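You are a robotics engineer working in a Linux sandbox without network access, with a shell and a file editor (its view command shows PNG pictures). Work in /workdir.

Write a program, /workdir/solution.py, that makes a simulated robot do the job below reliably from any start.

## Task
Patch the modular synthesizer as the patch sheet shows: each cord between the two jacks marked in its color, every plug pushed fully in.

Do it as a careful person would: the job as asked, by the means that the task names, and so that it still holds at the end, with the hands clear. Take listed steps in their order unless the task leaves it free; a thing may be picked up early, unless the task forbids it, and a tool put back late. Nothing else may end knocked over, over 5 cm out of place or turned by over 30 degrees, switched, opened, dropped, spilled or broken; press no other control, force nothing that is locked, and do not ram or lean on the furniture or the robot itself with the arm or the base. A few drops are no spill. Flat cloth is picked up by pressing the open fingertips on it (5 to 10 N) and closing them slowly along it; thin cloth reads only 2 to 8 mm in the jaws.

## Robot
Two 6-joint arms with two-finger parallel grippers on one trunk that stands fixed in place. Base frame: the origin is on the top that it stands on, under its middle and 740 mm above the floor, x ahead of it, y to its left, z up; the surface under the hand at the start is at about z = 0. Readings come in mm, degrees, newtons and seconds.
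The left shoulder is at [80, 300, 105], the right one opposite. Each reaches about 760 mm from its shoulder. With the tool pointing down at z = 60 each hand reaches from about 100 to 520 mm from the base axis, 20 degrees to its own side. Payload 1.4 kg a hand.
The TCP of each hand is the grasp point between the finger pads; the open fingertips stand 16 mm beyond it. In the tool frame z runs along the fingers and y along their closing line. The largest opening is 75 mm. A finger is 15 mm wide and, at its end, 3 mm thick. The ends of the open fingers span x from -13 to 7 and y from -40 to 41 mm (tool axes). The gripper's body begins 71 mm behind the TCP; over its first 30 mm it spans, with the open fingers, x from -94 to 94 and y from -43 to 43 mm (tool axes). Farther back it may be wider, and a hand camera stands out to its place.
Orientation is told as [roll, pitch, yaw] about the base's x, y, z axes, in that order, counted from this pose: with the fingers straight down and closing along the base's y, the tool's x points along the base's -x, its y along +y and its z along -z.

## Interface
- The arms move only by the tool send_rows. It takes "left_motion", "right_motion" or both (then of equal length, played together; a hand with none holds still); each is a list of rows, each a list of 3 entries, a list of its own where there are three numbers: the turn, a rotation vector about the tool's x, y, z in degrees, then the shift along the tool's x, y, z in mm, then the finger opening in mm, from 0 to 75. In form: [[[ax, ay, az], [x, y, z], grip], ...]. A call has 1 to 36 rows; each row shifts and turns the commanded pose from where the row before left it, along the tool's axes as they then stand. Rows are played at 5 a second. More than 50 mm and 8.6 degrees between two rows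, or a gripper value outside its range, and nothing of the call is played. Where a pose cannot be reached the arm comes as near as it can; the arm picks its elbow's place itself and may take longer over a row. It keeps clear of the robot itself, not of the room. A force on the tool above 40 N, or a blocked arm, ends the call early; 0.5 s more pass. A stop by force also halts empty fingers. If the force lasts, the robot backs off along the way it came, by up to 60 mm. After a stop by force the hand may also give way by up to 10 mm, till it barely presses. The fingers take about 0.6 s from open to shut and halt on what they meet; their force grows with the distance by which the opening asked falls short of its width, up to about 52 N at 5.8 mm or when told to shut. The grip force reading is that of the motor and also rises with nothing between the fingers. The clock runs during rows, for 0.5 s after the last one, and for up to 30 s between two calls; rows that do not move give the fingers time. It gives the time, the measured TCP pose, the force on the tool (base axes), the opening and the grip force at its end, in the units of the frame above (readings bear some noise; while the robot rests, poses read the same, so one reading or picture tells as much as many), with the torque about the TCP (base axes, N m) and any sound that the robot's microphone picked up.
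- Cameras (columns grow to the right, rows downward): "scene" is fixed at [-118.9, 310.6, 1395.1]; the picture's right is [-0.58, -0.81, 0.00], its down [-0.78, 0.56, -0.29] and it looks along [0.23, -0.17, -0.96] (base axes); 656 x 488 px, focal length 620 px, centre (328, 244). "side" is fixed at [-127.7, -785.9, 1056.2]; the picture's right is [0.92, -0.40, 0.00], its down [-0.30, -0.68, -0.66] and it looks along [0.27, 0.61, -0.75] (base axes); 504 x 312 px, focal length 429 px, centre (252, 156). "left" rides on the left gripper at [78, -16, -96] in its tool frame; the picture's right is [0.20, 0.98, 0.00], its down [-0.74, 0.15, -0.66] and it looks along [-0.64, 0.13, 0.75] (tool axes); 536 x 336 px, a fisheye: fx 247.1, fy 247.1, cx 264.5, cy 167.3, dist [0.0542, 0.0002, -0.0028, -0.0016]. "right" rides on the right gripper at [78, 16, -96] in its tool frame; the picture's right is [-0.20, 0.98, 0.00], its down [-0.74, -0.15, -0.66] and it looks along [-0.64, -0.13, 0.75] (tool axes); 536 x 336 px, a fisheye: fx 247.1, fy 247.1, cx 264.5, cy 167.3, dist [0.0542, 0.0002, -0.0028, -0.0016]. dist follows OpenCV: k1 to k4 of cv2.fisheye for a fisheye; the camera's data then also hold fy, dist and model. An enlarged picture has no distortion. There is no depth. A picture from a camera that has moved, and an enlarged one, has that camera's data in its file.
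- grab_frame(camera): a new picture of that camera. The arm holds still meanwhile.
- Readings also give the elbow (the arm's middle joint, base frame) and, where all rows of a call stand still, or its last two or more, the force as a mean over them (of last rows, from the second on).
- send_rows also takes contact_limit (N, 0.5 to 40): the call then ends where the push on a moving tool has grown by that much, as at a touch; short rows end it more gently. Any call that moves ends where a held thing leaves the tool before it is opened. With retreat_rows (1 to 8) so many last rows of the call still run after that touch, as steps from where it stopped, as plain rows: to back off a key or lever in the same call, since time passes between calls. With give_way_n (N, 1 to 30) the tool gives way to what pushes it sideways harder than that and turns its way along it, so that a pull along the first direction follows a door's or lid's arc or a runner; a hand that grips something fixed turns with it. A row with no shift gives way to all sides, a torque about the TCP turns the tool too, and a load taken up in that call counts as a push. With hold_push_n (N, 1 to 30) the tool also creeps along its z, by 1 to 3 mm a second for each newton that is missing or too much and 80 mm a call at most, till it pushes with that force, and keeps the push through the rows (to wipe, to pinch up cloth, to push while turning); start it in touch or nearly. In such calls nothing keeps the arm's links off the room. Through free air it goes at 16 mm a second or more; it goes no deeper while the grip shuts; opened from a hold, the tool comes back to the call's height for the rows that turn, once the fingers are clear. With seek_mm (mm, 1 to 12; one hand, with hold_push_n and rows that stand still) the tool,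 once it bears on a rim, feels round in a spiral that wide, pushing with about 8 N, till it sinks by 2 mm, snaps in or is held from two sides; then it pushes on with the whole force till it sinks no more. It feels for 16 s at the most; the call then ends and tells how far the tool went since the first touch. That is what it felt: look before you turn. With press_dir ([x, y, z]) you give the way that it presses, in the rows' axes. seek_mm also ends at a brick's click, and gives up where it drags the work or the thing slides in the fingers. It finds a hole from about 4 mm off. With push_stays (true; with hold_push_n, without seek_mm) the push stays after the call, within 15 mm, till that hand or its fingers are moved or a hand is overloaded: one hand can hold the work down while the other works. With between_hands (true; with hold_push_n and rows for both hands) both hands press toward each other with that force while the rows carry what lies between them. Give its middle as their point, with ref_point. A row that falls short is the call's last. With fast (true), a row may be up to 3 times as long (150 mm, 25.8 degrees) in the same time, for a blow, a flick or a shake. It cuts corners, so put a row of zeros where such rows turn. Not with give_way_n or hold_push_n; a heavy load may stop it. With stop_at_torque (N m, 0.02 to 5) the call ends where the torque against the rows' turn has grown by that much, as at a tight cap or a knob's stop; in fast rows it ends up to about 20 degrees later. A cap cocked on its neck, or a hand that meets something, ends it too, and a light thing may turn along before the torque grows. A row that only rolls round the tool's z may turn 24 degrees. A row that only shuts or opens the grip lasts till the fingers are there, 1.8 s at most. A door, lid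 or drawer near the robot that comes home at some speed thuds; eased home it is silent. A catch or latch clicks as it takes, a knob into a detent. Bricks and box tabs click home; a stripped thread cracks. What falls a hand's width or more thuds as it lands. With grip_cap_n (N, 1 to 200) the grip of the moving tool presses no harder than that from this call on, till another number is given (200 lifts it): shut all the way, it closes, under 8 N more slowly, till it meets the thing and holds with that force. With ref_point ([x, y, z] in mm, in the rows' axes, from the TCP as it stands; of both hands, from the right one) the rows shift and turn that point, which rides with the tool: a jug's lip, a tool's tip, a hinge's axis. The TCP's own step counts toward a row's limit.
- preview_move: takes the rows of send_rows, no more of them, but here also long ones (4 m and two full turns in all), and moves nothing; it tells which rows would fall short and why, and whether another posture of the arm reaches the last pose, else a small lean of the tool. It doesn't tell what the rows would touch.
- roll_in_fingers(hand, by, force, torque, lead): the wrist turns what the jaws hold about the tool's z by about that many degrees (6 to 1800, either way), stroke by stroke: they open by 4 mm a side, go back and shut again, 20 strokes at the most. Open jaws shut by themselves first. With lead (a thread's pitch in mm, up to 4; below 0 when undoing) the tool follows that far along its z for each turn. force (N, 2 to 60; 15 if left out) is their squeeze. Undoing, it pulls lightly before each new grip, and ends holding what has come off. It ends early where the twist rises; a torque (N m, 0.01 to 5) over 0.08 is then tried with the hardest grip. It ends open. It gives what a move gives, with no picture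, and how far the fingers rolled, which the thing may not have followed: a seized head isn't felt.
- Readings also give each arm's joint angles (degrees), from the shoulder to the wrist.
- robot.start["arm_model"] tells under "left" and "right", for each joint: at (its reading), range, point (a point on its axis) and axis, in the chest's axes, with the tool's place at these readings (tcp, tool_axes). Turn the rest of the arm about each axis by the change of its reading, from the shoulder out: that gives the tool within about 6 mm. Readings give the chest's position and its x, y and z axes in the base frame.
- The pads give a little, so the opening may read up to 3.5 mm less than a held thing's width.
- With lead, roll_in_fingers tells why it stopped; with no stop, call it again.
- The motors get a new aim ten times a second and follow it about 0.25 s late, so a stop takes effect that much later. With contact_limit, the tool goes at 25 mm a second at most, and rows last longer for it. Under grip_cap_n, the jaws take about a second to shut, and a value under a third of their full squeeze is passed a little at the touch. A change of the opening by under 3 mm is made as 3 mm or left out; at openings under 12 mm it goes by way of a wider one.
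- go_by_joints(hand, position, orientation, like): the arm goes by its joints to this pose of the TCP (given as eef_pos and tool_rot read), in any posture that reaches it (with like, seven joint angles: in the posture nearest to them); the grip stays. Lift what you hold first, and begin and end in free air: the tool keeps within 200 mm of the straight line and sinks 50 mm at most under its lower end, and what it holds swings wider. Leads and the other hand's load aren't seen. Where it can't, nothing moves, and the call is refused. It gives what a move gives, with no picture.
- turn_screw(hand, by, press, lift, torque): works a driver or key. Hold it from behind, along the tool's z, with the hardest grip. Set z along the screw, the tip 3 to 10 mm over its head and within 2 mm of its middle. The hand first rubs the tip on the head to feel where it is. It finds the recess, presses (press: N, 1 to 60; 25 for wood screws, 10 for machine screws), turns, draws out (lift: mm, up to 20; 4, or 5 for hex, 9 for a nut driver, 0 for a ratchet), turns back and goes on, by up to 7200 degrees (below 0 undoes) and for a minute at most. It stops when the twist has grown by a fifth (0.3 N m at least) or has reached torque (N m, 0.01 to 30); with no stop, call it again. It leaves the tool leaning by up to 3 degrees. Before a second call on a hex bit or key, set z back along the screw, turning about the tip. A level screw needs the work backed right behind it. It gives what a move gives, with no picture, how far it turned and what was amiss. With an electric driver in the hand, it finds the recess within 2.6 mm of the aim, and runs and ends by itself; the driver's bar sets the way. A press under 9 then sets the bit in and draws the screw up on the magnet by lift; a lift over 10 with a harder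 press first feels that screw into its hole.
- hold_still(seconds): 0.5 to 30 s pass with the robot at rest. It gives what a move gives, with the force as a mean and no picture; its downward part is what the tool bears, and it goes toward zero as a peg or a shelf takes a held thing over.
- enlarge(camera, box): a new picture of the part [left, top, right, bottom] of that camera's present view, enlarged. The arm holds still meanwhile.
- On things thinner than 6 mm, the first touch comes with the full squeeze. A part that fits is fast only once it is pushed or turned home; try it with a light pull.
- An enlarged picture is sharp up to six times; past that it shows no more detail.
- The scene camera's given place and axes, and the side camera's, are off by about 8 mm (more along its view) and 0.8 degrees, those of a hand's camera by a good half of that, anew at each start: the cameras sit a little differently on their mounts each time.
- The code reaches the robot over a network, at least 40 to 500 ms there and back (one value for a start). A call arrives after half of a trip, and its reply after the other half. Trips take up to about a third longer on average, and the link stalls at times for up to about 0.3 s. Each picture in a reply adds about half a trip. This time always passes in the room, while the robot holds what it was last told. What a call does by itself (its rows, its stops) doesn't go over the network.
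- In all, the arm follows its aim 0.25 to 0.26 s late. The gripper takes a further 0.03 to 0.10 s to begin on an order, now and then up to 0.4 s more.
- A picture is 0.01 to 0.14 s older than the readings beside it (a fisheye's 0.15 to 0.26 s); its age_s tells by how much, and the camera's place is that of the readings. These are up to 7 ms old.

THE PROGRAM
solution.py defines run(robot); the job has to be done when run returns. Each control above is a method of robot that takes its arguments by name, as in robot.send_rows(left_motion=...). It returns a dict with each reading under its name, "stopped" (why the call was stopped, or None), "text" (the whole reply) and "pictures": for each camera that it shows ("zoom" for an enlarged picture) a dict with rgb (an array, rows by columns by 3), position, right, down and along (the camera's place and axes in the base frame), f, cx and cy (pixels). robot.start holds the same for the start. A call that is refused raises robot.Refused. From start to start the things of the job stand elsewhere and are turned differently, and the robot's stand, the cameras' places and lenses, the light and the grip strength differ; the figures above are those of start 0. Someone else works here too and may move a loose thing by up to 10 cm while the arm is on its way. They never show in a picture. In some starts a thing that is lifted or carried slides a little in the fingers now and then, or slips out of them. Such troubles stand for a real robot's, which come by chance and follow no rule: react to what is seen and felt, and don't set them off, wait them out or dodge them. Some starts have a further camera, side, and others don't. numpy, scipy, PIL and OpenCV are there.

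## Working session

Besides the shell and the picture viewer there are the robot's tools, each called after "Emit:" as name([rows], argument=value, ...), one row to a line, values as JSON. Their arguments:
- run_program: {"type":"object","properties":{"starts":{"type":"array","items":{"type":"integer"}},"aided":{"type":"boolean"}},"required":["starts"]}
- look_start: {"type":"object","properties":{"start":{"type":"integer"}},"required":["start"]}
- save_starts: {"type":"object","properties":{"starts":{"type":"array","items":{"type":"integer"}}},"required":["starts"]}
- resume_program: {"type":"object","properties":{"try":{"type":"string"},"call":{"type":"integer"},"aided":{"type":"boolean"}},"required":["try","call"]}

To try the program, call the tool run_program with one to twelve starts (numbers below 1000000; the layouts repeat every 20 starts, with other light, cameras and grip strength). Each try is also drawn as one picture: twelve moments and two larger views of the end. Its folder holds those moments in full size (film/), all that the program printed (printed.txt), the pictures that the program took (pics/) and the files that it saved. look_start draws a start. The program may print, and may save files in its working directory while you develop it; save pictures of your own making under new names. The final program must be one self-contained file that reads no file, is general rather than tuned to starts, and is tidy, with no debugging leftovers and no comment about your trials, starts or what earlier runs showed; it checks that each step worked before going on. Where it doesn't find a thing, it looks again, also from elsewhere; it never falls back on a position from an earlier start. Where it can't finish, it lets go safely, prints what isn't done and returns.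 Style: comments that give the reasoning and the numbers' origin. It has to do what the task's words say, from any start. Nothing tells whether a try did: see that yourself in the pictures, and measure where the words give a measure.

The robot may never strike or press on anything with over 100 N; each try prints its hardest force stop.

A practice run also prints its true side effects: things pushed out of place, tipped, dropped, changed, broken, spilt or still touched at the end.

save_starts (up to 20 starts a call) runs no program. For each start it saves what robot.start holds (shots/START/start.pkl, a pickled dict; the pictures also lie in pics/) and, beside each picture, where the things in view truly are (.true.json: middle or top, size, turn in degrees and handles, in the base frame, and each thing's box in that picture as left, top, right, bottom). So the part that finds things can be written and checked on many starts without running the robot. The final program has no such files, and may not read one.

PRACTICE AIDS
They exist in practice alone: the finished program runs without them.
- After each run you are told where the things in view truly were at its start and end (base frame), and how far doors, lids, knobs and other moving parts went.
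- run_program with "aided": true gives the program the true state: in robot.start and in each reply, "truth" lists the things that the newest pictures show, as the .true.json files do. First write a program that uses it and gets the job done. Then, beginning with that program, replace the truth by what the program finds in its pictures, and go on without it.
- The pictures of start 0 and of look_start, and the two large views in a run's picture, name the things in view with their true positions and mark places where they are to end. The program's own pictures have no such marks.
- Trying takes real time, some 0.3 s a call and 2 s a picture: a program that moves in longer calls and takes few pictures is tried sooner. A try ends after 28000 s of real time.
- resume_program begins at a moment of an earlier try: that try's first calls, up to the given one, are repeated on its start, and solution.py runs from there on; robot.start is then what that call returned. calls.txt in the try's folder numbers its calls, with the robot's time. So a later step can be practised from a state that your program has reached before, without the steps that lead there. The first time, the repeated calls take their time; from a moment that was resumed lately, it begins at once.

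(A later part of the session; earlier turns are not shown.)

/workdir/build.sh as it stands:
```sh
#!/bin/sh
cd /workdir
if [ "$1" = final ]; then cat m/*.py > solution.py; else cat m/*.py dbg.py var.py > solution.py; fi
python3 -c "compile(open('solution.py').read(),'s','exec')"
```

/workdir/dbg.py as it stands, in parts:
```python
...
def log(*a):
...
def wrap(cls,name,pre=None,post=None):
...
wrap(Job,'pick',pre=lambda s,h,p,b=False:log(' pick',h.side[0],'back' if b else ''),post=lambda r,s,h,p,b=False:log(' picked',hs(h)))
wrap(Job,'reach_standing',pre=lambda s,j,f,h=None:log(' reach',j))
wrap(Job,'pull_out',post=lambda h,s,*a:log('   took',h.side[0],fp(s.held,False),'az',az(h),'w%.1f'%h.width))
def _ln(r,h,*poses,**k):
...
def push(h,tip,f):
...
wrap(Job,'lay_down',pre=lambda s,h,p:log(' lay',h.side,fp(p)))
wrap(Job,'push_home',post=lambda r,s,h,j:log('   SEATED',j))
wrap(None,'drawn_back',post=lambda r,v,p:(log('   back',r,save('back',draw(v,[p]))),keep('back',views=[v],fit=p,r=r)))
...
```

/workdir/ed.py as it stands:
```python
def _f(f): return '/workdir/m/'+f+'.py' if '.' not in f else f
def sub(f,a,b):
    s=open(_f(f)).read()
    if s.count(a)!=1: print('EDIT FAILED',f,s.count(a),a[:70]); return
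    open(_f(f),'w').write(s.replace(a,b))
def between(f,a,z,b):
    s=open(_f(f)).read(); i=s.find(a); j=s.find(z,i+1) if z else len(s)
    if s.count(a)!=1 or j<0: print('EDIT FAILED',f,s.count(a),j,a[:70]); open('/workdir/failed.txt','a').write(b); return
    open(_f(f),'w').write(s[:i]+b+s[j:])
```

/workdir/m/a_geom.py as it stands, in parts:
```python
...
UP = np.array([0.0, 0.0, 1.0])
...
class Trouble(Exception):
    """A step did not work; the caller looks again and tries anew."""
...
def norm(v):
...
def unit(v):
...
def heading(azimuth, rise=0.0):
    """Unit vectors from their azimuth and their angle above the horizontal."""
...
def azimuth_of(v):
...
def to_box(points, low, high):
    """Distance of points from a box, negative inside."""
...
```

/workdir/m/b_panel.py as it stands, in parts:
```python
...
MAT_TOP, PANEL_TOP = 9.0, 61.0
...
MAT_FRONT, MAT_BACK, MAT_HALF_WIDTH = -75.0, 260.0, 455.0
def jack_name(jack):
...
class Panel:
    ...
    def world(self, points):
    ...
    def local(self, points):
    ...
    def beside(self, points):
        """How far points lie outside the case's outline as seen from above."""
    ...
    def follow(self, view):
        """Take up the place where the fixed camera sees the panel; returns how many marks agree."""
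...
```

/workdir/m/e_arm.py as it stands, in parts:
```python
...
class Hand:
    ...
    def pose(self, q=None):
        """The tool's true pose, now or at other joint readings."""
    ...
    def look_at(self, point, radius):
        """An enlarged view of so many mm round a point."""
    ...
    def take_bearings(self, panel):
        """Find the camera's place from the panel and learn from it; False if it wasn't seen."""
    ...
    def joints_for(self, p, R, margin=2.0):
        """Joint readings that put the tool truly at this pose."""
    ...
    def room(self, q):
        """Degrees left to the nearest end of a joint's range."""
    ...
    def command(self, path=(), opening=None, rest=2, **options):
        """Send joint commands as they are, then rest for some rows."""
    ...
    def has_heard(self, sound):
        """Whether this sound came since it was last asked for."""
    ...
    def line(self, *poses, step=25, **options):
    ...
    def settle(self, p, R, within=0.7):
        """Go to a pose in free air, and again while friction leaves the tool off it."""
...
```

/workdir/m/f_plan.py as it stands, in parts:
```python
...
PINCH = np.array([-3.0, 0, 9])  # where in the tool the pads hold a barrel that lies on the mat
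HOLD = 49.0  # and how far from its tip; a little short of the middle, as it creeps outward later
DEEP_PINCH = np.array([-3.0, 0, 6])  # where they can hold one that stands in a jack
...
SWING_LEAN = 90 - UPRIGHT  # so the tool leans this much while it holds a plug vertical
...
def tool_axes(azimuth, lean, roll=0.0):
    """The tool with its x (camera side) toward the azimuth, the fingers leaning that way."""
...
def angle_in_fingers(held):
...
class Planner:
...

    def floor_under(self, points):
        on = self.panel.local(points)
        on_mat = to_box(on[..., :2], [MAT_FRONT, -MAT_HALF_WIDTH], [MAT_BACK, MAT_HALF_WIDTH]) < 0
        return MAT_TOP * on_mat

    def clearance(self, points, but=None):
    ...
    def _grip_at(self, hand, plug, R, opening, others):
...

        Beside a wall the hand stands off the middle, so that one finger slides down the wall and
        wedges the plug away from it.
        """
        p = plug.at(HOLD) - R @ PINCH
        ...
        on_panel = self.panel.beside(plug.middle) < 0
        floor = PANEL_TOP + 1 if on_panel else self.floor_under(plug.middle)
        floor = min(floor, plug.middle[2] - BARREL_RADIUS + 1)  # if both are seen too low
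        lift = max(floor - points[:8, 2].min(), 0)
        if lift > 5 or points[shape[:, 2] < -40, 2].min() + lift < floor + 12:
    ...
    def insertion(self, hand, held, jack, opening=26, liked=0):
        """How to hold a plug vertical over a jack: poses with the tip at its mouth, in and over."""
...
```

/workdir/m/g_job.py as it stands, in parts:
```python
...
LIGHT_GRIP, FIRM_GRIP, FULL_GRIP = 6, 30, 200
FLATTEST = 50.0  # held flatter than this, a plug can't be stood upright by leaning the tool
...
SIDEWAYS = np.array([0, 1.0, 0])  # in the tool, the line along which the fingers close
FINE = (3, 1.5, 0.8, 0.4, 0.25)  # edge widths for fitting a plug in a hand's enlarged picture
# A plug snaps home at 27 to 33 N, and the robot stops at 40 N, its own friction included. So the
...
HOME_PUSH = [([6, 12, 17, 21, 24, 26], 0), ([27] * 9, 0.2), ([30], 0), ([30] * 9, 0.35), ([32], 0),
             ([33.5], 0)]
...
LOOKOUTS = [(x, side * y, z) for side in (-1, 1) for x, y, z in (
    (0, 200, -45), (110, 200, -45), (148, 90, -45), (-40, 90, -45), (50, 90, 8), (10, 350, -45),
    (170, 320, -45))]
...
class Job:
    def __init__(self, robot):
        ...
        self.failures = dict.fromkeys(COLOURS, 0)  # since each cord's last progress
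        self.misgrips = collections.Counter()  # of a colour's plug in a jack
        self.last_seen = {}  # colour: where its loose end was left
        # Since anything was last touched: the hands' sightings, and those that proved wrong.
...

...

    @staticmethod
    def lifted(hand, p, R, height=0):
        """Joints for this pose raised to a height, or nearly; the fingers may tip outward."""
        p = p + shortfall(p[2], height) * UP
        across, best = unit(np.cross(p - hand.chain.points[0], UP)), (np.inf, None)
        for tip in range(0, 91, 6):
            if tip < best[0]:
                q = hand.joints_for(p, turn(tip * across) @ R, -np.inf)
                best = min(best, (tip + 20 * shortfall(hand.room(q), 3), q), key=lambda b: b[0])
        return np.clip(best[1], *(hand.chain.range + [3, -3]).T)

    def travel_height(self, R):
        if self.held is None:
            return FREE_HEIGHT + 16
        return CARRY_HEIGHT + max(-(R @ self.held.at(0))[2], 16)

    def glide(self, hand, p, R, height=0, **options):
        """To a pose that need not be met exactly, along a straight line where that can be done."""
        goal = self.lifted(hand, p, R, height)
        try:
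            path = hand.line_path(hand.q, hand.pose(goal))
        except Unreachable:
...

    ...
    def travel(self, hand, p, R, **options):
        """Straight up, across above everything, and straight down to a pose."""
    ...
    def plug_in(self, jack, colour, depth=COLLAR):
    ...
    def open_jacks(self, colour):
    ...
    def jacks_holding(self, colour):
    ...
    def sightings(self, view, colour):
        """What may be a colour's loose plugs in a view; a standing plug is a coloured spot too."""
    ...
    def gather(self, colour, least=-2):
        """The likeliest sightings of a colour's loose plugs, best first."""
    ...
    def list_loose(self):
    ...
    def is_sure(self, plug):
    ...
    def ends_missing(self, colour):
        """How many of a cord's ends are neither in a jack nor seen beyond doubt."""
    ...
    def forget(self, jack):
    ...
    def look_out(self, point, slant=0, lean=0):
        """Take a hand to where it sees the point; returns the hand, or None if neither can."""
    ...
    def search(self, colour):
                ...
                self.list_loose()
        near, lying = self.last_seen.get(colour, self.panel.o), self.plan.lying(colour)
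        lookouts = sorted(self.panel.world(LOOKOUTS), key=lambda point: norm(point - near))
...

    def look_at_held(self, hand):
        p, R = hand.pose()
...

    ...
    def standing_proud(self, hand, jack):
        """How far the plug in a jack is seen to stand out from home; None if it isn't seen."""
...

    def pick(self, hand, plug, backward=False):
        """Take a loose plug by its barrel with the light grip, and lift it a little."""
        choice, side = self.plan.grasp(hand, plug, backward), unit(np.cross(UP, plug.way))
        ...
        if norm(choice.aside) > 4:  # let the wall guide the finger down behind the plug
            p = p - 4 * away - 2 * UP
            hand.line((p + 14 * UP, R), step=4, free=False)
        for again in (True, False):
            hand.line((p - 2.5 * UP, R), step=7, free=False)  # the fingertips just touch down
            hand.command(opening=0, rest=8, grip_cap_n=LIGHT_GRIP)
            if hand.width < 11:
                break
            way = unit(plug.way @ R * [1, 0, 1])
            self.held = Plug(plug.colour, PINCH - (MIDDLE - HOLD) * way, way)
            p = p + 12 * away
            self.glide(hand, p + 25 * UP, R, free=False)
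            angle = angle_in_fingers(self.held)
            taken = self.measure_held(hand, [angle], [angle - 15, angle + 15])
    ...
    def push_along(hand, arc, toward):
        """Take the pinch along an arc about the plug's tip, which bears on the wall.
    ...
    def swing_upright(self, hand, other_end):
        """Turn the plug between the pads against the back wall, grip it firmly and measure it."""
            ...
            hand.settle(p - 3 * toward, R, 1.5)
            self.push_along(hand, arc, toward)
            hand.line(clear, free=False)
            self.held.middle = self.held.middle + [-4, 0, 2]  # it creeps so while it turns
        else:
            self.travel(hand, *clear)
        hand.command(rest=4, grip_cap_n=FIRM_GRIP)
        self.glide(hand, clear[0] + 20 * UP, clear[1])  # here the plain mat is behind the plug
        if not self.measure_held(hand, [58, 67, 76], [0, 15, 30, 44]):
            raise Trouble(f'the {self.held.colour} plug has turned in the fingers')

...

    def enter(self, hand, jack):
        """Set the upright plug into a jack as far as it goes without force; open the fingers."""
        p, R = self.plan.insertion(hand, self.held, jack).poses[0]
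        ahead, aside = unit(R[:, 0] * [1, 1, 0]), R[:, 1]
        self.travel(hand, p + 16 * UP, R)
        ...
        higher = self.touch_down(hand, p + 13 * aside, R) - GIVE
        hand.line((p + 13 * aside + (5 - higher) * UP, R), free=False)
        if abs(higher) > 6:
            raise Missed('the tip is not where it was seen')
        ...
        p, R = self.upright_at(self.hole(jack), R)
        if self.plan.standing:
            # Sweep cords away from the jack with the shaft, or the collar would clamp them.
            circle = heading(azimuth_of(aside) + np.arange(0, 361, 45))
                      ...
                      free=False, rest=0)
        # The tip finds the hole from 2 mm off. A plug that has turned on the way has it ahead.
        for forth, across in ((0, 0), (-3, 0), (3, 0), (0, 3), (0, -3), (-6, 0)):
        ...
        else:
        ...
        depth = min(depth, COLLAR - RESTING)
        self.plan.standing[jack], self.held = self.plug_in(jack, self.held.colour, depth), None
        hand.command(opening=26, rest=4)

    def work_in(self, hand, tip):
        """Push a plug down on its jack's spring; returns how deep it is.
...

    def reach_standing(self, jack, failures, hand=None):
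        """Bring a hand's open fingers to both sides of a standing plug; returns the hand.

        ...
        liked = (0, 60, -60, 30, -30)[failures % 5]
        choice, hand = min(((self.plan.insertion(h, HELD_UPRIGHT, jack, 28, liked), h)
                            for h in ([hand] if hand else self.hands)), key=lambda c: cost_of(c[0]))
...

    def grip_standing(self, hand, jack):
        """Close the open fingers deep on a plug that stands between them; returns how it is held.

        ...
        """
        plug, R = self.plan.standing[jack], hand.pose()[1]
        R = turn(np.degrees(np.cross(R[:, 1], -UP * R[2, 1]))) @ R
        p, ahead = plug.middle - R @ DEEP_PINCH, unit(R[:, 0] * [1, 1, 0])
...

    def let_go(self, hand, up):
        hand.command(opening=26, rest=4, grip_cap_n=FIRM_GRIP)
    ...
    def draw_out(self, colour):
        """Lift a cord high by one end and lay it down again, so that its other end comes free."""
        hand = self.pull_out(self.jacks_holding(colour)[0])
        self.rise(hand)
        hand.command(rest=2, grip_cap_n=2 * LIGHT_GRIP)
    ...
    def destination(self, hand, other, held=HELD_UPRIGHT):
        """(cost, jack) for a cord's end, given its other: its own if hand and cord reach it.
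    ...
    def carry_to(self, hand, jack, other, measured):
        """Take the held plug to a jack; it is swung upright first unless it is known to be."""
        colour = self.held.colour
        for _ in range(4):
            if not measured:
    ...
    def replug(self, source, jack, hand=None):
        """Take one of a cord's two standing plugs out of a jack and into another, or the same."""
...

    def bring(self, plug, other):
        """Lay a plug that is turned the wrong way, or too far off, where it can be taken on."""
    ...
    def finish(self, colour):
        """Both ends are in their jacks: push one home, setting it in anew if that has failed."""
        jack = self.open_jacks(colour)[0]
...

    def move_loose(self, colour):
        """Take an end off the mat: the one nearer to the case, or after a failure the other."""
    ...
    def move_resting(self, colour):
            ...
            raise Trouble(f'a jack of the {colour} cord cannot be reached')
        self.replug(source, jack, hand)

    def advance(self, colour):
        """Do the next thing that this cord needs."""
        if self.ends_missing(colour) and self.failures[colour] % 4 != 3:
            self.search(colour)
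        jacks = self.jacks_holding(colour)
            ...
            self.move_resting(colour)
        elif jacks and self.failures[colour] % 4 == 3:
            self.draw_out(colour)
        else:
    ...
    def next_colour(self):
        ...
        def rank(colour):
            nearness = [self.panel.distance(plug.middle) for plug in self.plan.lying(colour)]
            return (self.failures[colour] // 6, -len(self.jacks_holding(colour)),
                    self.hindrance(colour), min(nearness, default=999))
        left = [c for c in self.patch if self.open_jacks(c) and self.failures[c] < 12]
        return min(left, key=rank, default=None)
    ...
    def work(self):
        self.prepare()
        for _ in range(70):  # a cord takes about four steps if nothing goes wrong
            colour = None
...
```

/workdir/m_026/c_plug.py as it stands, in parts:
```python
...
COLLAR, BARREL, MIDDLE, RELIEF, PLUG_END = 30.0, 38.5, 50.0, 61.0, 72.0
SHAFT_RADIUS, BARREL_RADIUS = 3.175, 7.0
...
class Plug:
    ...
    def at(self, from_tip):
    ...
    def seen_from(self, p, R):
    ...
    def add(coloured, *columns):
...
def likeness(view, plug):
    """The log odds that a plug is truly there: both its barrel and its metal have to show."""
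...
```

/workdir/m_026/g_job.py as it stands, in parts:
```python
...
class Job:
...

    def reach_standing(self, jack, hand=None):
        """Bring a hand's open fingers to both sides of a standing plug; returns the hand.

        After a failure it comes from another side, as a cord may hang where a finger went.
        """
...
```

```bash
cd /workdir; cat m/c_plug.py; sed -n 1,60p m/b_panel.py
```

```text
# ------------------------------------------------------------------------------------ the plugs
# A quarter-inch plug, measured from its tip: the shaft, a metal collar, the coloured barrel and
# a tapered strain relief. Collar and barrel are equally thick.

COLLAR, BARREL, MIDDLE, RELIEF, PLUG_END = 30.0, 38.5, 50.0, 61.0, 72.0
SHAFT_RADIUS, BARREL_RADIUS = 3.175, 7.0
# Each colour's range of hue, and the saturation that the beige mat itself shows in that range.
COLOURS = {'red': (-15, 11, 0.1), 'orange': (19, 35, 0.3), 'yellow': (42, 66, 0.25),
           'green': (90, 155, 0.1), 'blue': (200, 240, 0.1), 'purple': (255, 310, 0.1)}


def colourfulness(rgb, colour):
    """How strongly each pixel shows this colour, from 0 to about 0.7."""
    low, high, floor = COLOURS[colour]
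    red, green, blue = cv2.split(rgb.astype(np.float32))
    # In glare the red of orange is cut off. It would pass for yellow, which has less blue in it.
    glare = np.clip((red - 238) / 12, 0, 1) * np.clip((blue / (green + 1) - 0.38) / 0.08, 0, 1)
    red += glare * (green < 245) * np.maximum(2 * green - blue - red, 0)
    hue, saturation, value = cv2.split(cv2.cvtColor(np.dstack([red, green, blue]),
                                                    cv2.COLOR_RGB2HSV))
    beyond = np.abs(wrapped(hue - (low + high) / 2)) - (high - low) / 2
    saturation = saturation * value / (value + 12)  # the hue of a nearly black pixel is noise
    return np.clip(1 - beyond / 6, 0, 1) * np.maximum(saturation - floor, 0)


def tint_of(view, colour):
    if colour not in view.maps:
        view.maps[colour] = colourfulness(view.rgb, colour)
    return view.maps[colour]


@dataclass
class Plug:
    colour: str
    middle: np.ndarray  # of the barrel
    way: np.ndarray  # unit vector toward the tip
    score: float = 0.0

    def at(self, from_tip):
        return self.middle + np.multiply.outer(MIDDLE - np.asarray(from_tip, float), self.way)

    def is_like(self, other):
        return bool(self.colour == other.colour and norm(self.middle - other.middle) < 15
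                    and self.way @ other.way > 0.7)

    def moved_along_sight(self, eye, by):
        """The pose that looks the same from the eye, with the tip so much farther along its way."""
        sight = self.at(0) - eye
        tip, sight = sight * (1 + by / (sight @ self.way)), unit(self.at(BARREL) - eye)
        depth = np.sqrt(max(BARREL ** 2 - norm(np.cross(tip, sight)) ** 2, 0))
        way = unit(tip - sight * (tip @ sight - depth))
        return Plug(self.colour, eye + tip - MIDDLE * way, way, self.score)

    def seen_from(self, p, R):
        return Plug(self.colour, (self.middle - p) @ R, self.way @ R, self.score)

    def carried_by(self, p, R):
        return Plug(self.colour, p + R @ self.middle, R @ self.way, self.score)


def outline():
    """The plug's edges in pieces of five points, and whether each piece bounds the colour.

    A point is: distance from the tip, offset to the side, offset toward the camera, the same for
    an end face (whose far rim is the outline if it is turned to the camera), offset along the
    picture of the axis; then the outward direction, as to the side and along the axis.
    """
    pieces, t = [], np.linspace(0, 1, 5)

    def add(coloured, *columns):
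        pieces.append((np.stack(np.broadcast_arrays(*columns), -1), coloured))

    for side in (-1, 1):
        for start in (3, 12, 21):
            add(False, start + 7 * t, side * SHAFT_RADIUS, 0, 0, 0, side, 0)
        add(False, COLLAR + 1 + 6 * t, side * BARREL_RADIUS, 0, 0, 0, side, 0)
        for start in (BARREL + 1, MIDDLE):
            add(True, start + 10 * t, side * BARREL_RADIUS, 0, 0, 0, side, 0)
        angle = side * np.radians(40 * t)
        add(False, SHAFT_RADIUS, SHAFT_RADIUS * np.sin(angle), 0, 0, SHAFT_RADIUS * np.cos(angle),
            np.sin(angle), np.cos(angle))
        for start in (5, 35):
            angle = side * np.radians(start + 25 * t)
            add(True, BARREL, BARREL_RADIUS * np.sin(angle), BARREL_RADIUS * np.cos(angle),
                0, 0, 0, 1)
        angle = side * np.radians(42 + 22 * t)
        across, depth = BARREL_RADIUS * np.sin(angle), BARREL_RADIUS * np.cos(angle)
        add(False, COLLAR, across, 0, depth, 0, 0, 1)
        add(True, RELIEF, across, 0, -depth, 0, 0, -1)
    return np.concatenate([p for p, _ in pieces]), np.array([c for _, c in pieces])


OUTLINE, COLOURED = outline()
FLANKS = COLOURED & (OUTLINE[::5, 6] == 0)  # the barrel's sides, which fingers on it partly hide


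def outline_points(view, middles, ways):
    """The outline's points and outward directions for many poses of a plug."""
    sight = unit(middles - view.p)
    facing = np.sum(sight * ways, -1, keepdims=True)
    side = unit(np.cross(ways, sight))
    near, along = unit(facing * ways - sight), unit(ways - facing * sight)
    directions = np.stack([ways, side, near, near * np.sign(facing), along], 1)
    offsets = np.c_[MIDDLE - OUTLINE[:, 0], OUTLINE[:, 1:5]]
    return middles[:, None] + offsets @ directions, OUTLINE[:, 5:] @ np.stack([side, along], 1)


def edge_strengths(view, colour, middles, ways, width):
    """For many poses, the contrast across each piece of the outline, width mm to either side."""
    blur = round(max(0.6, 0.6 * width * view.f / norm(middles[0] - view.p)), 1)
    if blur not in view.maps:
        # The logarithm makes an edge in the gripper's shadow count as much as one in the light.
        view.maps[blur] = cv2.GaussianBlur(np.log(view.rgb + np.float32(20)) / 3, (0, 0), blur)
    if (colour, blur) not in view.maps:
        view.maps[colour, blur] = cv2.GaussianBlur(tint_of(view, colour), (0, 0), blur)
    points, outward = outline_points(view, middles, ways)
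    inside, outside = points - width * outward, points + width * outward
    step = np.dstack([view.sample(layer, inside) - view.sample(layer, outside)
                      for layer in (view.maps[colour, blur], view.maps[blur])])
    step = step * (view.sees(inside) & view.sees(outside))[..., None]
    step = step.reshape(len(middles), -1, 5, 4).mean(2)
    return np.where(COLOURED, step[..., 0], norm(step[..., 1:]))


def softened(strengths):
    """Roots keep a single strong edge from outvoting many weak ones."""
    return np.sign(strengths) * np.sqrt(np.abs(strengths) + 0.01) - 0.1


def outline_score(strengths, metal, flanks=1.0):
    return np.average(softened(strengths), -1, np.select([FLANKS, COLOURED], [flanks, 1], metal))


def fit_plug(views, guess, side, spread, widths, tries=600, flanks=1.0):
    """The pose near a guess whose outline fits the views best, by ever narrower random trials.

    spread is how far the guess may be off: in mm along the plug, toward side and across both,
    then in degrees toward side and across. widths go from coarse to fine.
    """
    side = unit(side - guess.way * (side @ guess.way))
    frame = np.array([guess.way, side, np.cross(guess.way, side)])
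    rng, spread = np.random.default_rng(0), np.array(spread, float)
    mean, scatter = np.zeros(5), np.eye(5)
    for width in np.repeat(widths, 3):
        trials = rng.multivariate_normal(mean, scatter, tries)
        x = trials * spread
        middles, ways = guess.middle + x[:, :3] @ frame, heading(x[:, 3], x[:, 4]) @ frame
        # At a coarse width the shaft's reflections would mislead, so the colour leads there.
        scores = np.mean([outline_score(edge_strengths(view, guess.colour, middles, ways, width),
                                        0.4 if width > 1 else 1.0, flanks) for view in views], 0)
        order = np.argsort(0.004 * (trials ** 2).sum(1) - scores)[:tries // 10]
        mean = trials[order[:tries // 30]].mean(0)
        scatter = 1.5 * np.cov(trials[order].T) + np.diag(np.minimum(
            0.25 * width * np.array([1, 1, 1, 2, 2]) / spread, 0.5) ** 2)
    best = order[:tries // 30]
    return Plug(guess.colour, middles[best].mean(0), unit(ways[best].mean(0)), scores[order[0]])


# Patches of a plug (from, to, offsets to the side) and what its colour counts there: the barrel,
# the strain relief, beside the relief, the shaft. These weights and those in likeness come from
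# a logistic fit to labelled pictures.
PATCHES = [(42, 58, (-5, -2.5, 0, 2.5, 5), 9), (64, 72, (-1.5, 0, 1.5), 7), (65, 71, (-8, 8), -6),
           (6, 26, (-1.5, 1.5), -11)]


def in_sight(view, colour, points):
    """For each point, 1 if it is in the picture and no cord of another colour covers it."""
    if (colour, 'others') not in view.maps:
        others = np.max([tint_of(view, other) for other in COLOURS if other != colour], 0)
        view.maps[colour, 'others'] = np.clip((0.25 - others) / 0.1, 0, 1)
    return view.sample(view.maps[colour, 'others'], points)


def colouring(view, colour, middles, ways):
    """For many poses, how well the colour keeps to the barrel and the cord: 16 at best."""
    axes = np.stack([ways, unit(np.cross(ways, middles - view.p))], 1)
    total, level = 0, None
    for start, end, offsets, weight in PATCHES:
        points = middles[:, None] + np.array(list(itertools.product(
            MIDDLE - np.linspace(start, end, 6), offsets))) @ axes
        tints = view.sample(tint_of(view, colour), points)
        if level is None:  # a highlight halves the barrel's own saturation
            level = 0.5 * np.percentile(tints, 85, 1)[:, None] + 0.02
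        washed_out = (view.sample(view.rgb, points)[..., :2] > [232, 212]).all(-1) & (tints < level)
        free = in_sight(view, colour, points) * ~washed_out
        # What is covered or lost in glare counts a little, as if it were half coloured.
        total += weight * np.average(free * np.minimum(tints / level, 1) + (1 - free) / 2, 1,
                                     0.1 + 0.9 * free)
    return total


def likeness(view, plug):
    """The log odds that a plug is truly there: both its barrel and its metal have to show."""
    pose = plug.middle[None], plug.way[None]
    strengths = edge_strengths(view, plug.colour, *pose, 1.0)[0]
    free = in_sight(view, plug.colour, outline_points(view, *pose)[0]).reshape(-1, 5).mean(1)
    parts = [max((softened(strengths) * free)[part].sum() / (0.3 + 0.7 * free)[part].sum(), 0)
             for part in (COLOURED, ~COLOURED)]
    return 45 * np.sqrt(np.prod(parts)) + colouring(view, plug.colour, *pose)[0] - 21


def lying_plugs(view, colour, panel):
    """What may be plugs of a colour on the mat or the panel, with their likeness as the score."""
    per_mm = view.f / norm(view.at_height(view.size / 2, MAT_TOP) - view.p)
    # A barrel is a spot of colour that is wider than the cord and narrower than the table.
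    spots = cv2.GaussianBlur(tint_of(view, colour), (0, 0), 4 * per_mm)
    spots -= cv2.GaussianBlur(spots, (0, 0), 12 * per_mm)
    highest = cv2.dilate(spots, np.ones((int(14 * per_mm) | 1,) * 2))
    peaks = sorted(np.argwhere((spots == highest) & (spots > 0.01)), key=lambda p: -spots[tuple(p)])
    along, across, azimuth = np.mgrid[-4:7:4, -3:4:3, 0:360:10].reshape(3, -1)
    ways, guesses = heading(azimuth), []
    shifts = along[:, None] * ways + across[:, None] * heading(azimuth + 90)
    for row, column in peaks[:16]:
        on_top, on_mat = (view.at_height([column, row], z + BARREL_RADIUS)
                          for z in (PANEL_TOP, MAT_TOP))
        if panel.local(on_mat)[0] > MAT_BACK + 30:  # the sheet has coloured spots too
            continue
        # Near the case's edge a spot may be on top of it or down beside it.
        inside = -panel.beside(on_top)
        for spot in [on_top] * int(inside > -2) + [on_mat] * int(inside < 8):
            middles = spot + shifts
            scores = 45 * outline_score(edge_strengths(view, colour, middles, ways, 2.5), 0.7) \
                + 0.5 * colouring(view, colour, middles, ways)
            turned = ways @ ways[scores.argmax()] < -0.7  # the other way round is tried as well
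            guesses += [Plug(colour, middles[k], ways[k], scores[k])
                        for k in (scores.argmax(), np.where(turned, scores, -np.inf).argmax())]
    found = []
    for guess in sorted(guesses, key=lambda plug: -plug.score)[:5]:
        if guess.score > 8:
            plug = fit_plug([view], guess, np.cross(UP, guess.way), [3, 2, 1, 10, 10], (2, 1), 150)
            sunk = max(-panel.distance(plug.at([2, 15, 30, 45, 60])).min(), 0)  # into the case
            plug.score = likeness(view, plug) - 0.4 * sunk
            # The wooden cheeks are orange too, and as wide as a barrel.
            sight = plug.middle + np.outer(np.arange(-8, 90, 4), unit(view.p - plug.middle))
            if panel.cheeks(sight).min() > 0.5 and view.sees(plug.at([15, 68])).all():
                found.append(plug)
    return found


def colour_share(view, plug):
    """How much of a standing plug shows its colour from above; a half if cords cover it."""
    points = plug.at([BARREL + 8, RELIEF])[:, None] + 4 * heading(np.arange(0, 360, 30))
    free = in_sight(view, plug.colour, points) > 0.5
    coloured = view.sample(tint_of(view, plug.colour), points) > 0.08
    return coloured[free].mean() if free.mean() > 0.5 else 0.5


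def drawn_back(view, plug):
    """How far the barrel is seen behind this pose, along its axis; None if it isn't seen."""
    shifts = np.arange(-8, 26, 0.25)
    scores = outline_score(edge_strengths(view, plug.colour, plug.at(MIDDLE + shifts),
                                          np.tile(plug.way, (len(shifts), 1)), 0.8), 0.0)
    return shifts[scores.argmax()] if scores.max() > 0.12 else None


# ------------------------------------------------------------------------------ the synthesizer
# Measured in pictures. The panel's frame has its origin on the panel in the middle of the front
# row of jacks, x toward the back and y to the left.

MAT_TOP, PANEL_TOP = 9.0, 61.0
JACKS = np.array([[46.0 * row, 154.0 - 44 * column, 0.5] for row in (0, 1) for column in range(8)])
KNOBS = np.array([[102.0, 154.0 - 44 * column, 0] for column in range(8)])
KNOB_RADIUS, KNOB_HEIGHT = 11.0, 17.0
FRONT_WALL, BACK_WALL, HALF_WIDTH = -31.0, 139.0, 191.0  # the width with the wooden cheeks
MAT_FRONT, MAT_BACK, MAT_HALF_WIDTH = -75.0, 260.0, 455.0


def jack_name(jack):
    return f"{('front', 'back')[jack // 8]} jack {jack % 8 + 1}"


def rough_panel(view):
    """Origin and yaw of the dark panel amid its light mat, to a centimetre or two."""
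    per_mm, best = 0.25, (-np.inf, None, None)
    shape = grid(FRONT_WALL - 36, BACK_WALL + 28, -220, 220, 0, per_mm)
    inside = to_box(shape, [FRONT_WALL - 6, -184, -1], [BACK_WALL, 184, 1]) < 0
    weights = (~inside / (~inside).sum() - inside / inside.sum()).astype(np.float32)
    ground = np.log(cv2.medianBlur(view.rgb.max(2), 11) + 10.0).astype(np.float32)  # without print
    for yaw in range(-40, 41, 4):
        points = grid(40, 720, -700, 700, PANEL_TOP, per_mm) @ turn(yaw * UP).T
        image = np.where(view.sees(points), view.sample(ground, points), np.median(ground))
        _, top, _, (column, row) = cv2.minMaxLoc(cv2.matchTemplate(image, weights, cv2.TM_CCORR))
        if top > best[0]:
            best = top, points[row, column] - turn(yaw * UP) @ shape[0, 0], yaw
    return best[1:]


def nut_map(view, points, per_mm):
    """How much each of these points looks like the middle of a jack's bright nut."""
    n = int(9 * per_mm)
    r = np.hypot(*np.mgrid[-n:n + 1, -n:n + 1]) / per_mm
    ring = cv2.GaussianBlur(((r > 3.5) & (r < 6.6)).astype(np.float32), (0, 0), 0.8)
    image = cv2.copyMakeBorder(view.sample(view.whiteness, points), n, n, n, n,
                               cv2.BORDER_REPLICATE)
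    return cv2.matchTemplate(image, ring, cv2.TM_CCOEFF_NORMED) * view.sees(points, 15)


class Panel:
    """Where the panel is, how it looks, and from that where any camera is that sees it."""

    PER_MM = 3.0
    # Patches with print in them: both halves of each jack's label, and each knob's label.
    MARKS = np.array([[x, y + side, 0] for x in (-15.5, 30.5) for y in JACKS[:8, 1]
                      for side in (-8, 8)] + [[83, y, 0] for y in JACKS[:8, 1]])

    def __init__(self, views, origin, yaw):
        """From enlarged views of the fixed camera and a rough pose."""
        self.o, self.R = origin, turn(yaw * UP)
        nuts = self._nuts(views)

        def misfit(x):
            jacks = JACKS @ turn(x[8] * UP).T + [x[6], x[7], 0]
            errors = [views[k].moved(x).pixel(self.world(jacks[j])) - uv for k, j, uv in nuts]
            # The camera's own errors are about 8 mm and 0.8 degrees, mostly along its view.
            return np.r_[np.ravel(errors) / 0.3, x[:6] / [5, 5, 10, 0.5, 0.5, 0.5]]
```

```bash
cd /workdir; rm -rf m_027; cp -r m m_027; cp dbg.py dbg_027.py; cat > e1.py <<'EOF'
from ed import *
g='g_job'
sub(g,'''FINE = (3, 1.5,''','''SNUG = 18  # an opening that frees the 14 mm barrel, but lets no 4.6 mm cord slip in beside it
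FINE = (3, 1.5,''')
sub(g,'''        self.misgrips = collections.Counter()  # of a colour's plug in a jack
''','''        self.setbacks = collections.Counter()  # with a colour's plug in a jack
''')
# D: search
between(g,'''        near, lying = self.last_seen.get(colour, self.panel.o)''','''    def look_at_held(''','''        near, checked = self.last_seen.get(colour, self.panel.o), []
        places = sorted(self.panel.world(LOOKOUTS), key=lambda point: norm(point - near))
        places[3:3] = [plug.middle for plug in self.gather(colour, -12) if plug.score < -2][:2]
        while self.ends_missing(colour) and places and len(checked) < 24:
            # What was only glimpsed, as at a picture's edge or behind a finger, comes first.
            doubtful = [plug.middle for plug in self.gather(colour) if not self.is_sure(plug)
                        and all(norm(plug.middle - point) > 20 for point in checked)]
            checked.append((doubtful or places).pop(0))
            hand = self.look_out(checked[-1])
            if hand:
                self.closer += self.sightings(hand.look_at(checked[-1], 100), colour)
                self.list_loose()

''')
sub('c_plug','''            plug.score = likeness(view, plug) - 0.4 * sunk
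''','''            # Beyond the mat, the grain of a wooden table can pass for an orange plug.
            plug.score = likeness(view, plug) - 0.4 * sunk - 4 * (panel.off_mat(plug.middle) > 15)
''')
sub('f_plan','''    def floor_under(self, points):
        on = self.panel.local(points)
        on_mat = to_box(on[..., :2], [MAT_FRONT, -MAT_HALF_WIDTH], [MAT_BACK, MAT_HALF_WIDTH]) < 0
        return MAT_TOP * on_mat
''','''    def floor_under(self, point):
        """The height of the panel, the mat or the table."""
        if self.panel.beside(point) < 0:
            return PANEL_TOP + 1
        return MAT_TOP * (self.panel.off_mat(point) < 0)
''')
sub('f_plan','''        floor = PANEL_TOP + 1 if on_panel else self.floor_under(plug.middle)
        floor = min(floor, plug.middle[2] - BARREL_RADIUS + 1)  # if both are seen too low
''','''        # The plug may be seen lower than it can lie; then the floor is off by as much.
        floor = min(self.floor_under(plug.middle), plug.middle[2] - BARREL_RADIUS + 1)
''')
# A1: pick by feel
sub(g,'''            p = p - 4 * away - 2 * UP
            hand.line((p + 14 * UP, R), step=4, free=False)
        for again in (True, False):
            hand.line((p - 2.5 * UP, R), step=7, free=False)  # the fingertips just touch down
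            hand.command(opening=0, rest=8, grip_cap_n=LIGHT_GRIP)
            if hand.width < 11:
                break
            way = unit(plug.way @ R * [1, 0, 1])
            self.held = Plug(plug.colour, PINCH - (MIDDLE - HOLD) * way, way)
''','''            p = p - 4 * away
            hand.line((p + 12 * UP, R), step=4, free=False)
        level, raised = p[2], plug.middle[2] - BARREL_RADIUS - self.plan.floor_under(plug.middle)
        for again in (True, False):
            p = self.feel_for_floor(hand, p, R)
            hand.command(opening=0, rest=8, grip_cap_n=LIGHT_GRIP)
            if hand.width < 11:
                break
            # If the floor was lower than planned, the plug was either propped up or seen too high.
            way, sunk = unit(plug.way @ R * [1, 0, 1]), max(min(level - p[2], raised), 0)
            self.held = Plug(plug.colour, PINCH - (MIDDLE - HOLD) * way - [0, 0, sunk / 2], way)
''')
sub(g,'''    def pick(self, hand, plug, backward=False):
''','''    @staticmethod
    def feel_for_floor(hand, p, R):
        """Lower the tool to about p, till the fingertips just touch; returns where that is.

        Heights are seen to 5 mm or so, and a barrel that is pinched above its middle pops out.
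        """
        hand.line((p - 9 * UP, R), step=7, free=False)
        touch = hand.pose()[0]
        hand.command([hand.joints_for(touch + 0.7 * UP, hand.pose()[1], -np.inf)], rest=1)
        return np.r_[p[:2], touch[2]]

    def pick(self, hand, plug, backward=False):
''')
# A2
sub(g,'''            self.push_along(hand, arc, toward)
            hand.line(clear, free=False)
            self.held.middle = self.held.middle + [-4, 0, 2]  # it creeps so while it turns
        else:
            self.travel(hand, *clear)
        hand.command(rest=4, grip_cap_n=FIRM_GRIP)
''','''            self.push_along(hand, arc, toward)
            hand.command(rest=4, grip_cap_n=FIRM_GRIP)
            hand.line(clear, free=False)
            self.held.middle = self.held.middle + [-4, 0, 2]  # it creeps so while it turns
        else:
            hand.command(rest=4, grip_cap_n=FIRM_GRIP)
            self.travel(hand, *clear)
''')
# C: sweep
sub(g,'''    def enter(self, hand, jack):
        """Set the upright plug into a jack as far as it goes without force; open the fingers."""
        p, R = self.plan.insertion(hand, self.held, jack).poses[0]
''','''    @staticmethod
    def sweep(hand, p, R, radius):
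        """Sweep cords outward from a jack with the plug's tip, or its collar would clamp them."""
        turns = np.arange(0, 631, 45)
        spiral = heading(azimuth_of(R[:, 1]) + turns) * np.interp(turns, [0, 270], [5, radius])[:, None]
        hand.line((p + spiral[0] + 8 * UP, R), (p + spiral[0] + 1.5 * UP, R), free=False, rest=1)
        hand.follow([hand.joints_for(p + point, R, -np.inf)
                     for point in [*(spiral[1:] + 1.5 * UP), 5 * UP]], free=False, rest=0)

    def liked_slant(self, colour, jack):
        """After a setback a hand comes from another side, as a cord may hang where it went."""
        return (0, 35, -35, 60, -60)[self.setbacks[colour, jack] % 5]

    def enter(self, hand, jack):
        """Set the upright plug into a jack as far as it goes without force; open the fingers."""
        colour = self.held.colour
        choice = self.plan.insertion(hand, self.held, jack, liked=self.liked_slant(colour, jack))
        if choice is None:
            raise Trouble(f'{jack_name(jack)} is out of reach')
        p, R = choice.poses[0]
''')
sub(g,'''        hand.line((p + 13 * aside + (5 - higher) * UP, R), free=False)
''','''        hand.line((p + 13 * aside + (8 - higher) * UP, R), free=False)
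''')
between(g,'''        if self.plan.standing:
            # Sweep''','''        # The tip finds the hole from 2 mm off.''','''        if self.plan.standing and jack in self.patch[colour]:
            self.sweep(hand, p, R, 23 if self.setbacks[colour, jack] else 17)
''')
sub(g,'''        self.plan.standing[jack], self.held = self.plug_in(jack, self.held.colour, depth), None
        hand.command(opening=26, rest=4)
''','''        self.plan.standing[jack], self.held = self.plug_in(jack, colour, depth), None
        hand.command(opening=SNUG, rest=4)
''')
between(g,'''    def reach_standing(self''','''        choice, hand = min(((self.plan.insertion(h''','''    def reach_standing(self, jack, hand=None):
        """Bring a hand's open fingers to both sides of a standing plug; returns the hand."""
        liked = self.liked_slant(self.plan.standing[jack].colour, jack)
''')
between(g,'''        plug, R = self.plan.standing[jack], hand.pose()[1]
''','''    def let_go(''','''        plug, camera_side = self.plan.standing[jack], hand.pose()[1][:, 0]
        for lean in (-SWING_LEAN, np.degrees(np.arcsin(camera_side[2]))):  # else as it leans now
            R = tool_axes(azimuth_of(camera_side), lean)
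            p = plug.middle - R @ DEEP_PINCH
            if hand.room(hand.joints_for(p, R, -np.inf)) > 6:
                break
        for again in (True, True, False):
            hand.settle(p, R, 1.0)
            hand.command(opening=0, rest=7, grip_cap_n=LIGHT_GRIP)
            # A cord that can't be shaken off from three sides is held along with the barrel.
            if 11 < hand.width < (14.5 if again or self.setbacks[plug.colour, jack] < 2 else 19):
                hand.command(rest=3, grip_cap_n=FULL_GRIP)
                return plug.seen_from(*hand.pose())
            if hand.width < 3:
                self.forget(jack)
                break
            if again:  # sliding down close along the barrel, the fingers strip a cord off it
                hand.command(opening=26, rest=3)
                hand.line((p + 28 * UP, R), step=10, free=False)
                hand.command(opening=SNUG, rest=3)
                hand.settle(p + 26 * UP, R, 1.0)
                hand.line((p, R), step=5, free=False)
        self.setbacks[plug.colour, jack] += 1
        raise Trouble(f'the {plug.colour} plug in {jack_name(jack)} was not gripped')

    def push_home(self, hand, jack, again):
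        """Grip the plug anew, so that nothing strains it sideways, push it home and check it.

        If it doesn't snap in, it has jammed or a cord is under its collar. With again, it is then
        drawn out, to be set in anew, and the answer is False.
        """
        held = self.grip_standing(hand, jack)
        if self.plan.standing[jack].at(0)[2] > PANEL_TOP - 15:
            self.work_in(hand, held.at(0))
        snapped = self.push(hand, held.at(0), HOME_PUSH)
        self.setbacks[held.colour, jack] += not snapped
        if again and not snapped:
            self.pull_out(hand, jack, held)
            return False
        self.let_go(hand, 35)
        hand.take_bearings(self.panel)
        # A cord in front of the plug can mislead the camera by some millimetres, but hardly by 8.
        if (self.standing_proud(hand, jack) or 0) > 8 or not snapped:
            raise Trouble(f'the plug is not home in {jack_name(jack)}')
        self.plan.standing[jack] = self.plug_in(jack, held.colour)
        self.seated.add(jack)
        return True

    def pull_out(self, hand, jack, held):
        """Draw a gripped plug out of its jack; it is then held as if it had been swung."""
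        self.held, (p, R) = held, hand.pose()
        depth = PANEL_TOP - (p + R @ held.at(0))[2]
        self.forget(jack)
        for force in (0, 8, 16, 24):
            hand.line((p + (depth + 10) * UP, R), step=7, free=False, push=(held.at(0), force * UP))
            if hand.pose()[0][2] > p[2] + depth:
                hand.command(rest=1, grip_cap_n=FIRM_GRIP)
                hand.has_heard('pop')
                return
        self.plan.standing[jack], self.held = self.plug_in(jack, held.colour, depth), None
        raise Trouble(f'the plug did not come out of {jack_name(jack)}')

    def unplug(self, jack, hand=None):
        """Take a standing plug out of its jack; returns the hand that holds it."""
        hand = self.reach_standing(jack, hand)
        self.pull_out(hand, jack, self.grip_standing(hand, jack))
        return hand

''')
sub(g,'''        hand = self.pull_out(self.jacks_holding(colour)[0])
''','''        hand = self.unplug(self.jacks_holding(colour)[0])
''')
between(g,'''        colour = self.held.colour
        for _ in range(4):''','''    def bring(self''','''        colour, pushed = self.held.colour, False
        for _ in range(5):
            if not measured:
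                self.swing_upright(hand, other.at(PLUG_END))
            measured = False
            if angle_in_fingers(self.held) < FLATTEST:
                continue
            if self.plan.insertion(hand, self.held, jack) is None:  # not the way that it is held
                _, jack = self.destination(hand, other, self.held)
            if jack is None:
                raise Trouble('no jack is within reach')
            try:
                self.enter(hand, jack)
            except Missed:
                hand.command(rest=1, grip_cap_n=FIRM_GRIP)
                continue
            if jack not in self.patch[colour]:
                return self.let_go(hand, 35)
            if self.push_home(hand, jack, again=not pushed):
                return
            measured = pushed = True
        raise Trouble(f'the {colour} plug would not go into {jack_name(jack)}')

''')
between(g,'''        """Both ends are in their jacks: push one home''','''    def move_loose(''','''        """Both ends are in their jacks: push one home."""
        jack = self.open_jacks(colour)[0]
        hand = self.reach_standing(jack)
        if not self.push_home(hand, jack, again=True):
            self.carry_to(hand, jack, self.plan.standing[self.jacks_holding(colour)[0]], True)

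''')
sub(g,'''        self.replug(source, jack, hand)

''','''        self.unplug(source, hand)
        try:
            self.carry_to(hand, jack, self.plan.standing[sum(jacks) - source], True)
        except Snagged:  # a cord that is caught between the fingers comes free when they open
            self.setbacks[colour, source] += 1
            self.enter(hand, source)
            self.let_go(hand, 35)
            raise

''')
sub(g,'''        if self.ends_missing(colour) and self.failures[colour] % 4 != 3:
''','''        stuck = self.failures[colour] % 5 == 4  # drawing a cord out twists it, so that comes late
        if self.ends_missing(colour) and not stuck:
''')
sub(g,'''        elif jacks and self.failures[colour] % 4 == 3:
''','''        elif jacks and stuck:
''')
sub(g,'self.failures[colour] // 6','self.failures[colour] // 7')
sub(g,'self.failures[c] < 12','self.failures[c] < 15')
sub(g,'for _ in range(70):','for _ in range(100):')
sub('dbg.py','''wrap(Job,'reach_standing',pre=lambda s,j,f,h=None:log(' reach',j))''','''wrap(Job,'reach_standing',pre=lambda s,j,h=None:log(' reach',j))''')
sub('dbg.py','''wrap(Job,'pull_out',post=lambda h,s,*a:log(''','''wrap(Job,'pull_out',post=lambda r,s,h,*a:log(''')
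sub('dbg.py','''wrap(Job,'push_home',post=lambda r,s,h,j:log('   SEATED',j))''','''wrap(Job,'push_home',post=lambda r,s,h,j,again:log('   SEATED' if r else '   REDO',j))
_ff=Job.feel_for_floor
def ff(h,p,R):
    r=_ff(h,p,R); log('   floor %.1f z%.1f e%.1f'%(p[2]-r[2],r[2],h.pose()[0][2]-r[2]),(h.pose()[0]-p)[:2]); return r
Job.feel_for_floor=staticmethod(ff)''')
EOF
python3 e1.py; grep -n "def beside" -A8 m/b_panel.py; grep -n "floor_under\|misgrips\|replug" m/*.py *.py | head -20
```

```text
98:    def beside(self, points):
99-        """How far points lie outside the case's outline as seen from above."""
100-        return to_box(self.local(points)[..., :2], [FRONT_WALL, -HALF_WIDTH],
101-                      [BACK_WALL, HALF_WIDTH])
102-
103-    def cheeks(self, points):
104-        """The distance of points from the wooden cheeks."""
105-        on = self.local(points)
106-        on[..., 1] = np.abs(on[..., 1])
m/f_plan.py:70:    def floor_under(self, point):
m/f_plan.py:156:        floor = min(self.floor_under(plug.middle), plug.middle[2] - BARREL_RADIUS + 1)
m/g_job.py:356:        level, raised = p[2], plug.middle[2] - BARREL_RADIUS - self.plan.floor_under(plug.middle)
e1.py:5:sub(g,'''        self.misgrips = collections.Counter()  # of a colour's plug in a jack
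e1.py:27:sub('f_plan','''    def floor_under(self, points):
e1.py:31:''','''    def floor_under(self, point):
e1.py:37:sub('f_plan','''        floor = PANEL_TOP + 1 if on_panel else self.floor_under(plug.middle)
e1.py:40:        floor = min(self.floor_under(plug.middle), plug.middle[2] - BARREL_RADIUS + 1)
e1.py:54:        level, raised = p[2], plug.middle[2] - BARREL_RADIUS - self.plan.floor_under(plug.middle)
e1.py:239:sub(g,'''        self.replug(source, jack, hand)
solution.py:1036:    def floor_under(self, points):
solution.py:1120:        floor = PANEL_TOP + 1 if on_panel else self.floor_under(plug.middle)
solution.py:1307:        self.misgrips = collections.Counter()  # of a colour's plug in a jack
solution.py:1828:        self.misgrips[plug.colour, jack] += 1
solution.py:1851:        hand = self.reach_standing(jack, self.misgrips[self.plan.standing[jack].colour, jack], hand)
solution.py:1968:    def replug(self, source, jack, hand=None):
solution.py:1975:            self.misgrips[colour, source] += 1
solution.py:2008:            self.replug(jack, jack)
solution.py:2047:        self.replug(source, jack, hand)
```

```bash
cd /workdir; cat > e1.py <<'EOF'
from ed import *
g='g_job'
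sub('b_panel','''    def cheeks(self, points):
''','''    def off_mat(self, points):
        return to_box(self.local(points)[..., :2], [MAT_FRONT, -MAT_HALF_WIDTH],
                      [MAT_BACK, MAT_HALF_WIDTH])

    def cheeks(self, points):
''')
sub(g,'''        spiral = heading(azimuth_of(R[:, 1]) + turns) * np.interp(turns, [0, 270], [5, radius])[:, None]
''','''        radii = np.interp(turns, [0, 270], [5, radius])  # it starts just outside the hole
        spiral = radii[:, None] * heading(azimuth_of(R[:, 1]) + turns)
''')
sub(g,'''        if self.plan.standing and jack in self.patch[colour]:
''','''        if self.plan.standing:
''')
sub(g,'len(checked) < 24','len(checked) < 30')
sub(g,'for plug in self.gather(colour) if not self.is_sure(plug)','for plug in self.gather(colour)[:4] if not self.is_sure(plug)')
EOF
python3 e1.py; ./build.sh; awk 'length>100{print FILENAME":"FNR}' m/*.py; python3 -m pyflakes solution.py 2>/dev/null | head; cat var.py; sed -n 325,385p m/g_job.py
```

```text
def VARIANT(s): pass
        Heights are seen to 5 mm or so, and a barrel that is pinched above its middle pops out.
        """
        hand.line((p - 9 * UP, R), step=7, free=False)
        touch = hand.pose()[0]
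        hand.command([hand.joints_for(touch + 0.7 * UP, hand.pose()[1], -np.inf)], rest=1)
        return np.r_[p[:2], touch[2]]

    def pick(self, hand, plug, backward=False):
        """Take a loose plug by its barrel with the light grip, and lift it a little."""
        choice, side = self.plan.grasp(hand, plug, backward), unit(np.cross(UP, plug.way))
        p, R = choice.poses[0]
        p = p + 2 * choice.aside + max(50, PANEL_TOP + 35 - p[2]) * UP
        self.travel(hand, p + 25 * side, R, opening=choice.opening)
        views = [hand.look_at(plug.at(40), 62)]
        self.glide(hand, p - 25 * side, R)
        plug, height = self.confirm(views + [hand.look_at(plug.at(40), 62)], plug), p[2] - 15
        choice = self.plan.grasp(hand, plug, backward)
        if choice is None:
            raise Trouble(f'the {plug.colour} plug cannot be taken like this')
        (p, R), away = choice.poses[0], unit(choice.aside)
        self.glide(hand, p + 6 * away, R, height, opening=choice.opening, rest=0)
        self.glide(hand, p + 6 * away + 22 * UP, R)
        view = hand.look_at(plug.at(38), 48)
        seen = fit_plug([view], plug, side, [3, 3, 1.5, 3, 3], FINE[:4])
        if likeness(view, seen) > -3:  # else a finger or a cord is in front of it
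            p, plug = p + (seen.middle - plug.middle) * [1, 1, 0.5], seen
        self.closer, self.mistaken = [], []
        hand.settle(p + 2 * away + 12 * UP, R, 1.2)
        if norm(choice.aside) > 4:  # let the wall guide the finger down behind the plug
            p = p - 4 * away
            hand.line((p + 12 * UP, R), step=4, free=False)
        level, raised = p[2], plug.middle[2] - BARREL_RADIUS - self.plan.floor_under(plug.middle)
        for again in (True, False):
            p = self.feel_for_floor(hand, p, R)
            hand.command(opening=0, rest=8, grip_cap_n=LIGHT_GRIP)
            if hand.width < 11:
                break
            # If the floor was lower than planned, the plug was either propped up or seen too high.
            way, sunk = unit(plug.way @ R * [1, 0, 1]), max(min(level - p[2], raised), 0)
            self.held = Plug(plug.colour, PINCH - (MIDDLE - HOLD) * way - [0, 0, sunk / 2], way)
            p = p + 12 * away
            self.glide(hand, p + 25 * UP, R, free=False)
            angle = angle_in_fingers(self.held)
            taken = self.measure_held(hand, [angle], [angle - 15, angle + 15])
            off = (self.held.at(HOLD) - PINCH) @ self.held.way
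            if taken and (abs(off) < 6 or not again):
                return
            # Held by one end of its barrel, it would turn out of the fingers when it is swung.
            # And whatever else may be in them is put back, not carried off.
            hand.line((p, R), step=7, free=False)
            hand.command(opening=24, rest=3)
            self.held, p, away = None, p + off * unit(plug.way * [1, 1, 0]), 0 * away
            if not taken:
                break
        raise Trouble(f'the {plug.colour} plug was not taken as it should be')

    @staticmethod
    def push_along(hand, arc, toward):
        """Take the pinch along an arc about the plug's tip, which bears on the wall.

        Turning the plug takes 1 to 4 N, and each newton bends the soft wrist by 5.5 mm. So the
```

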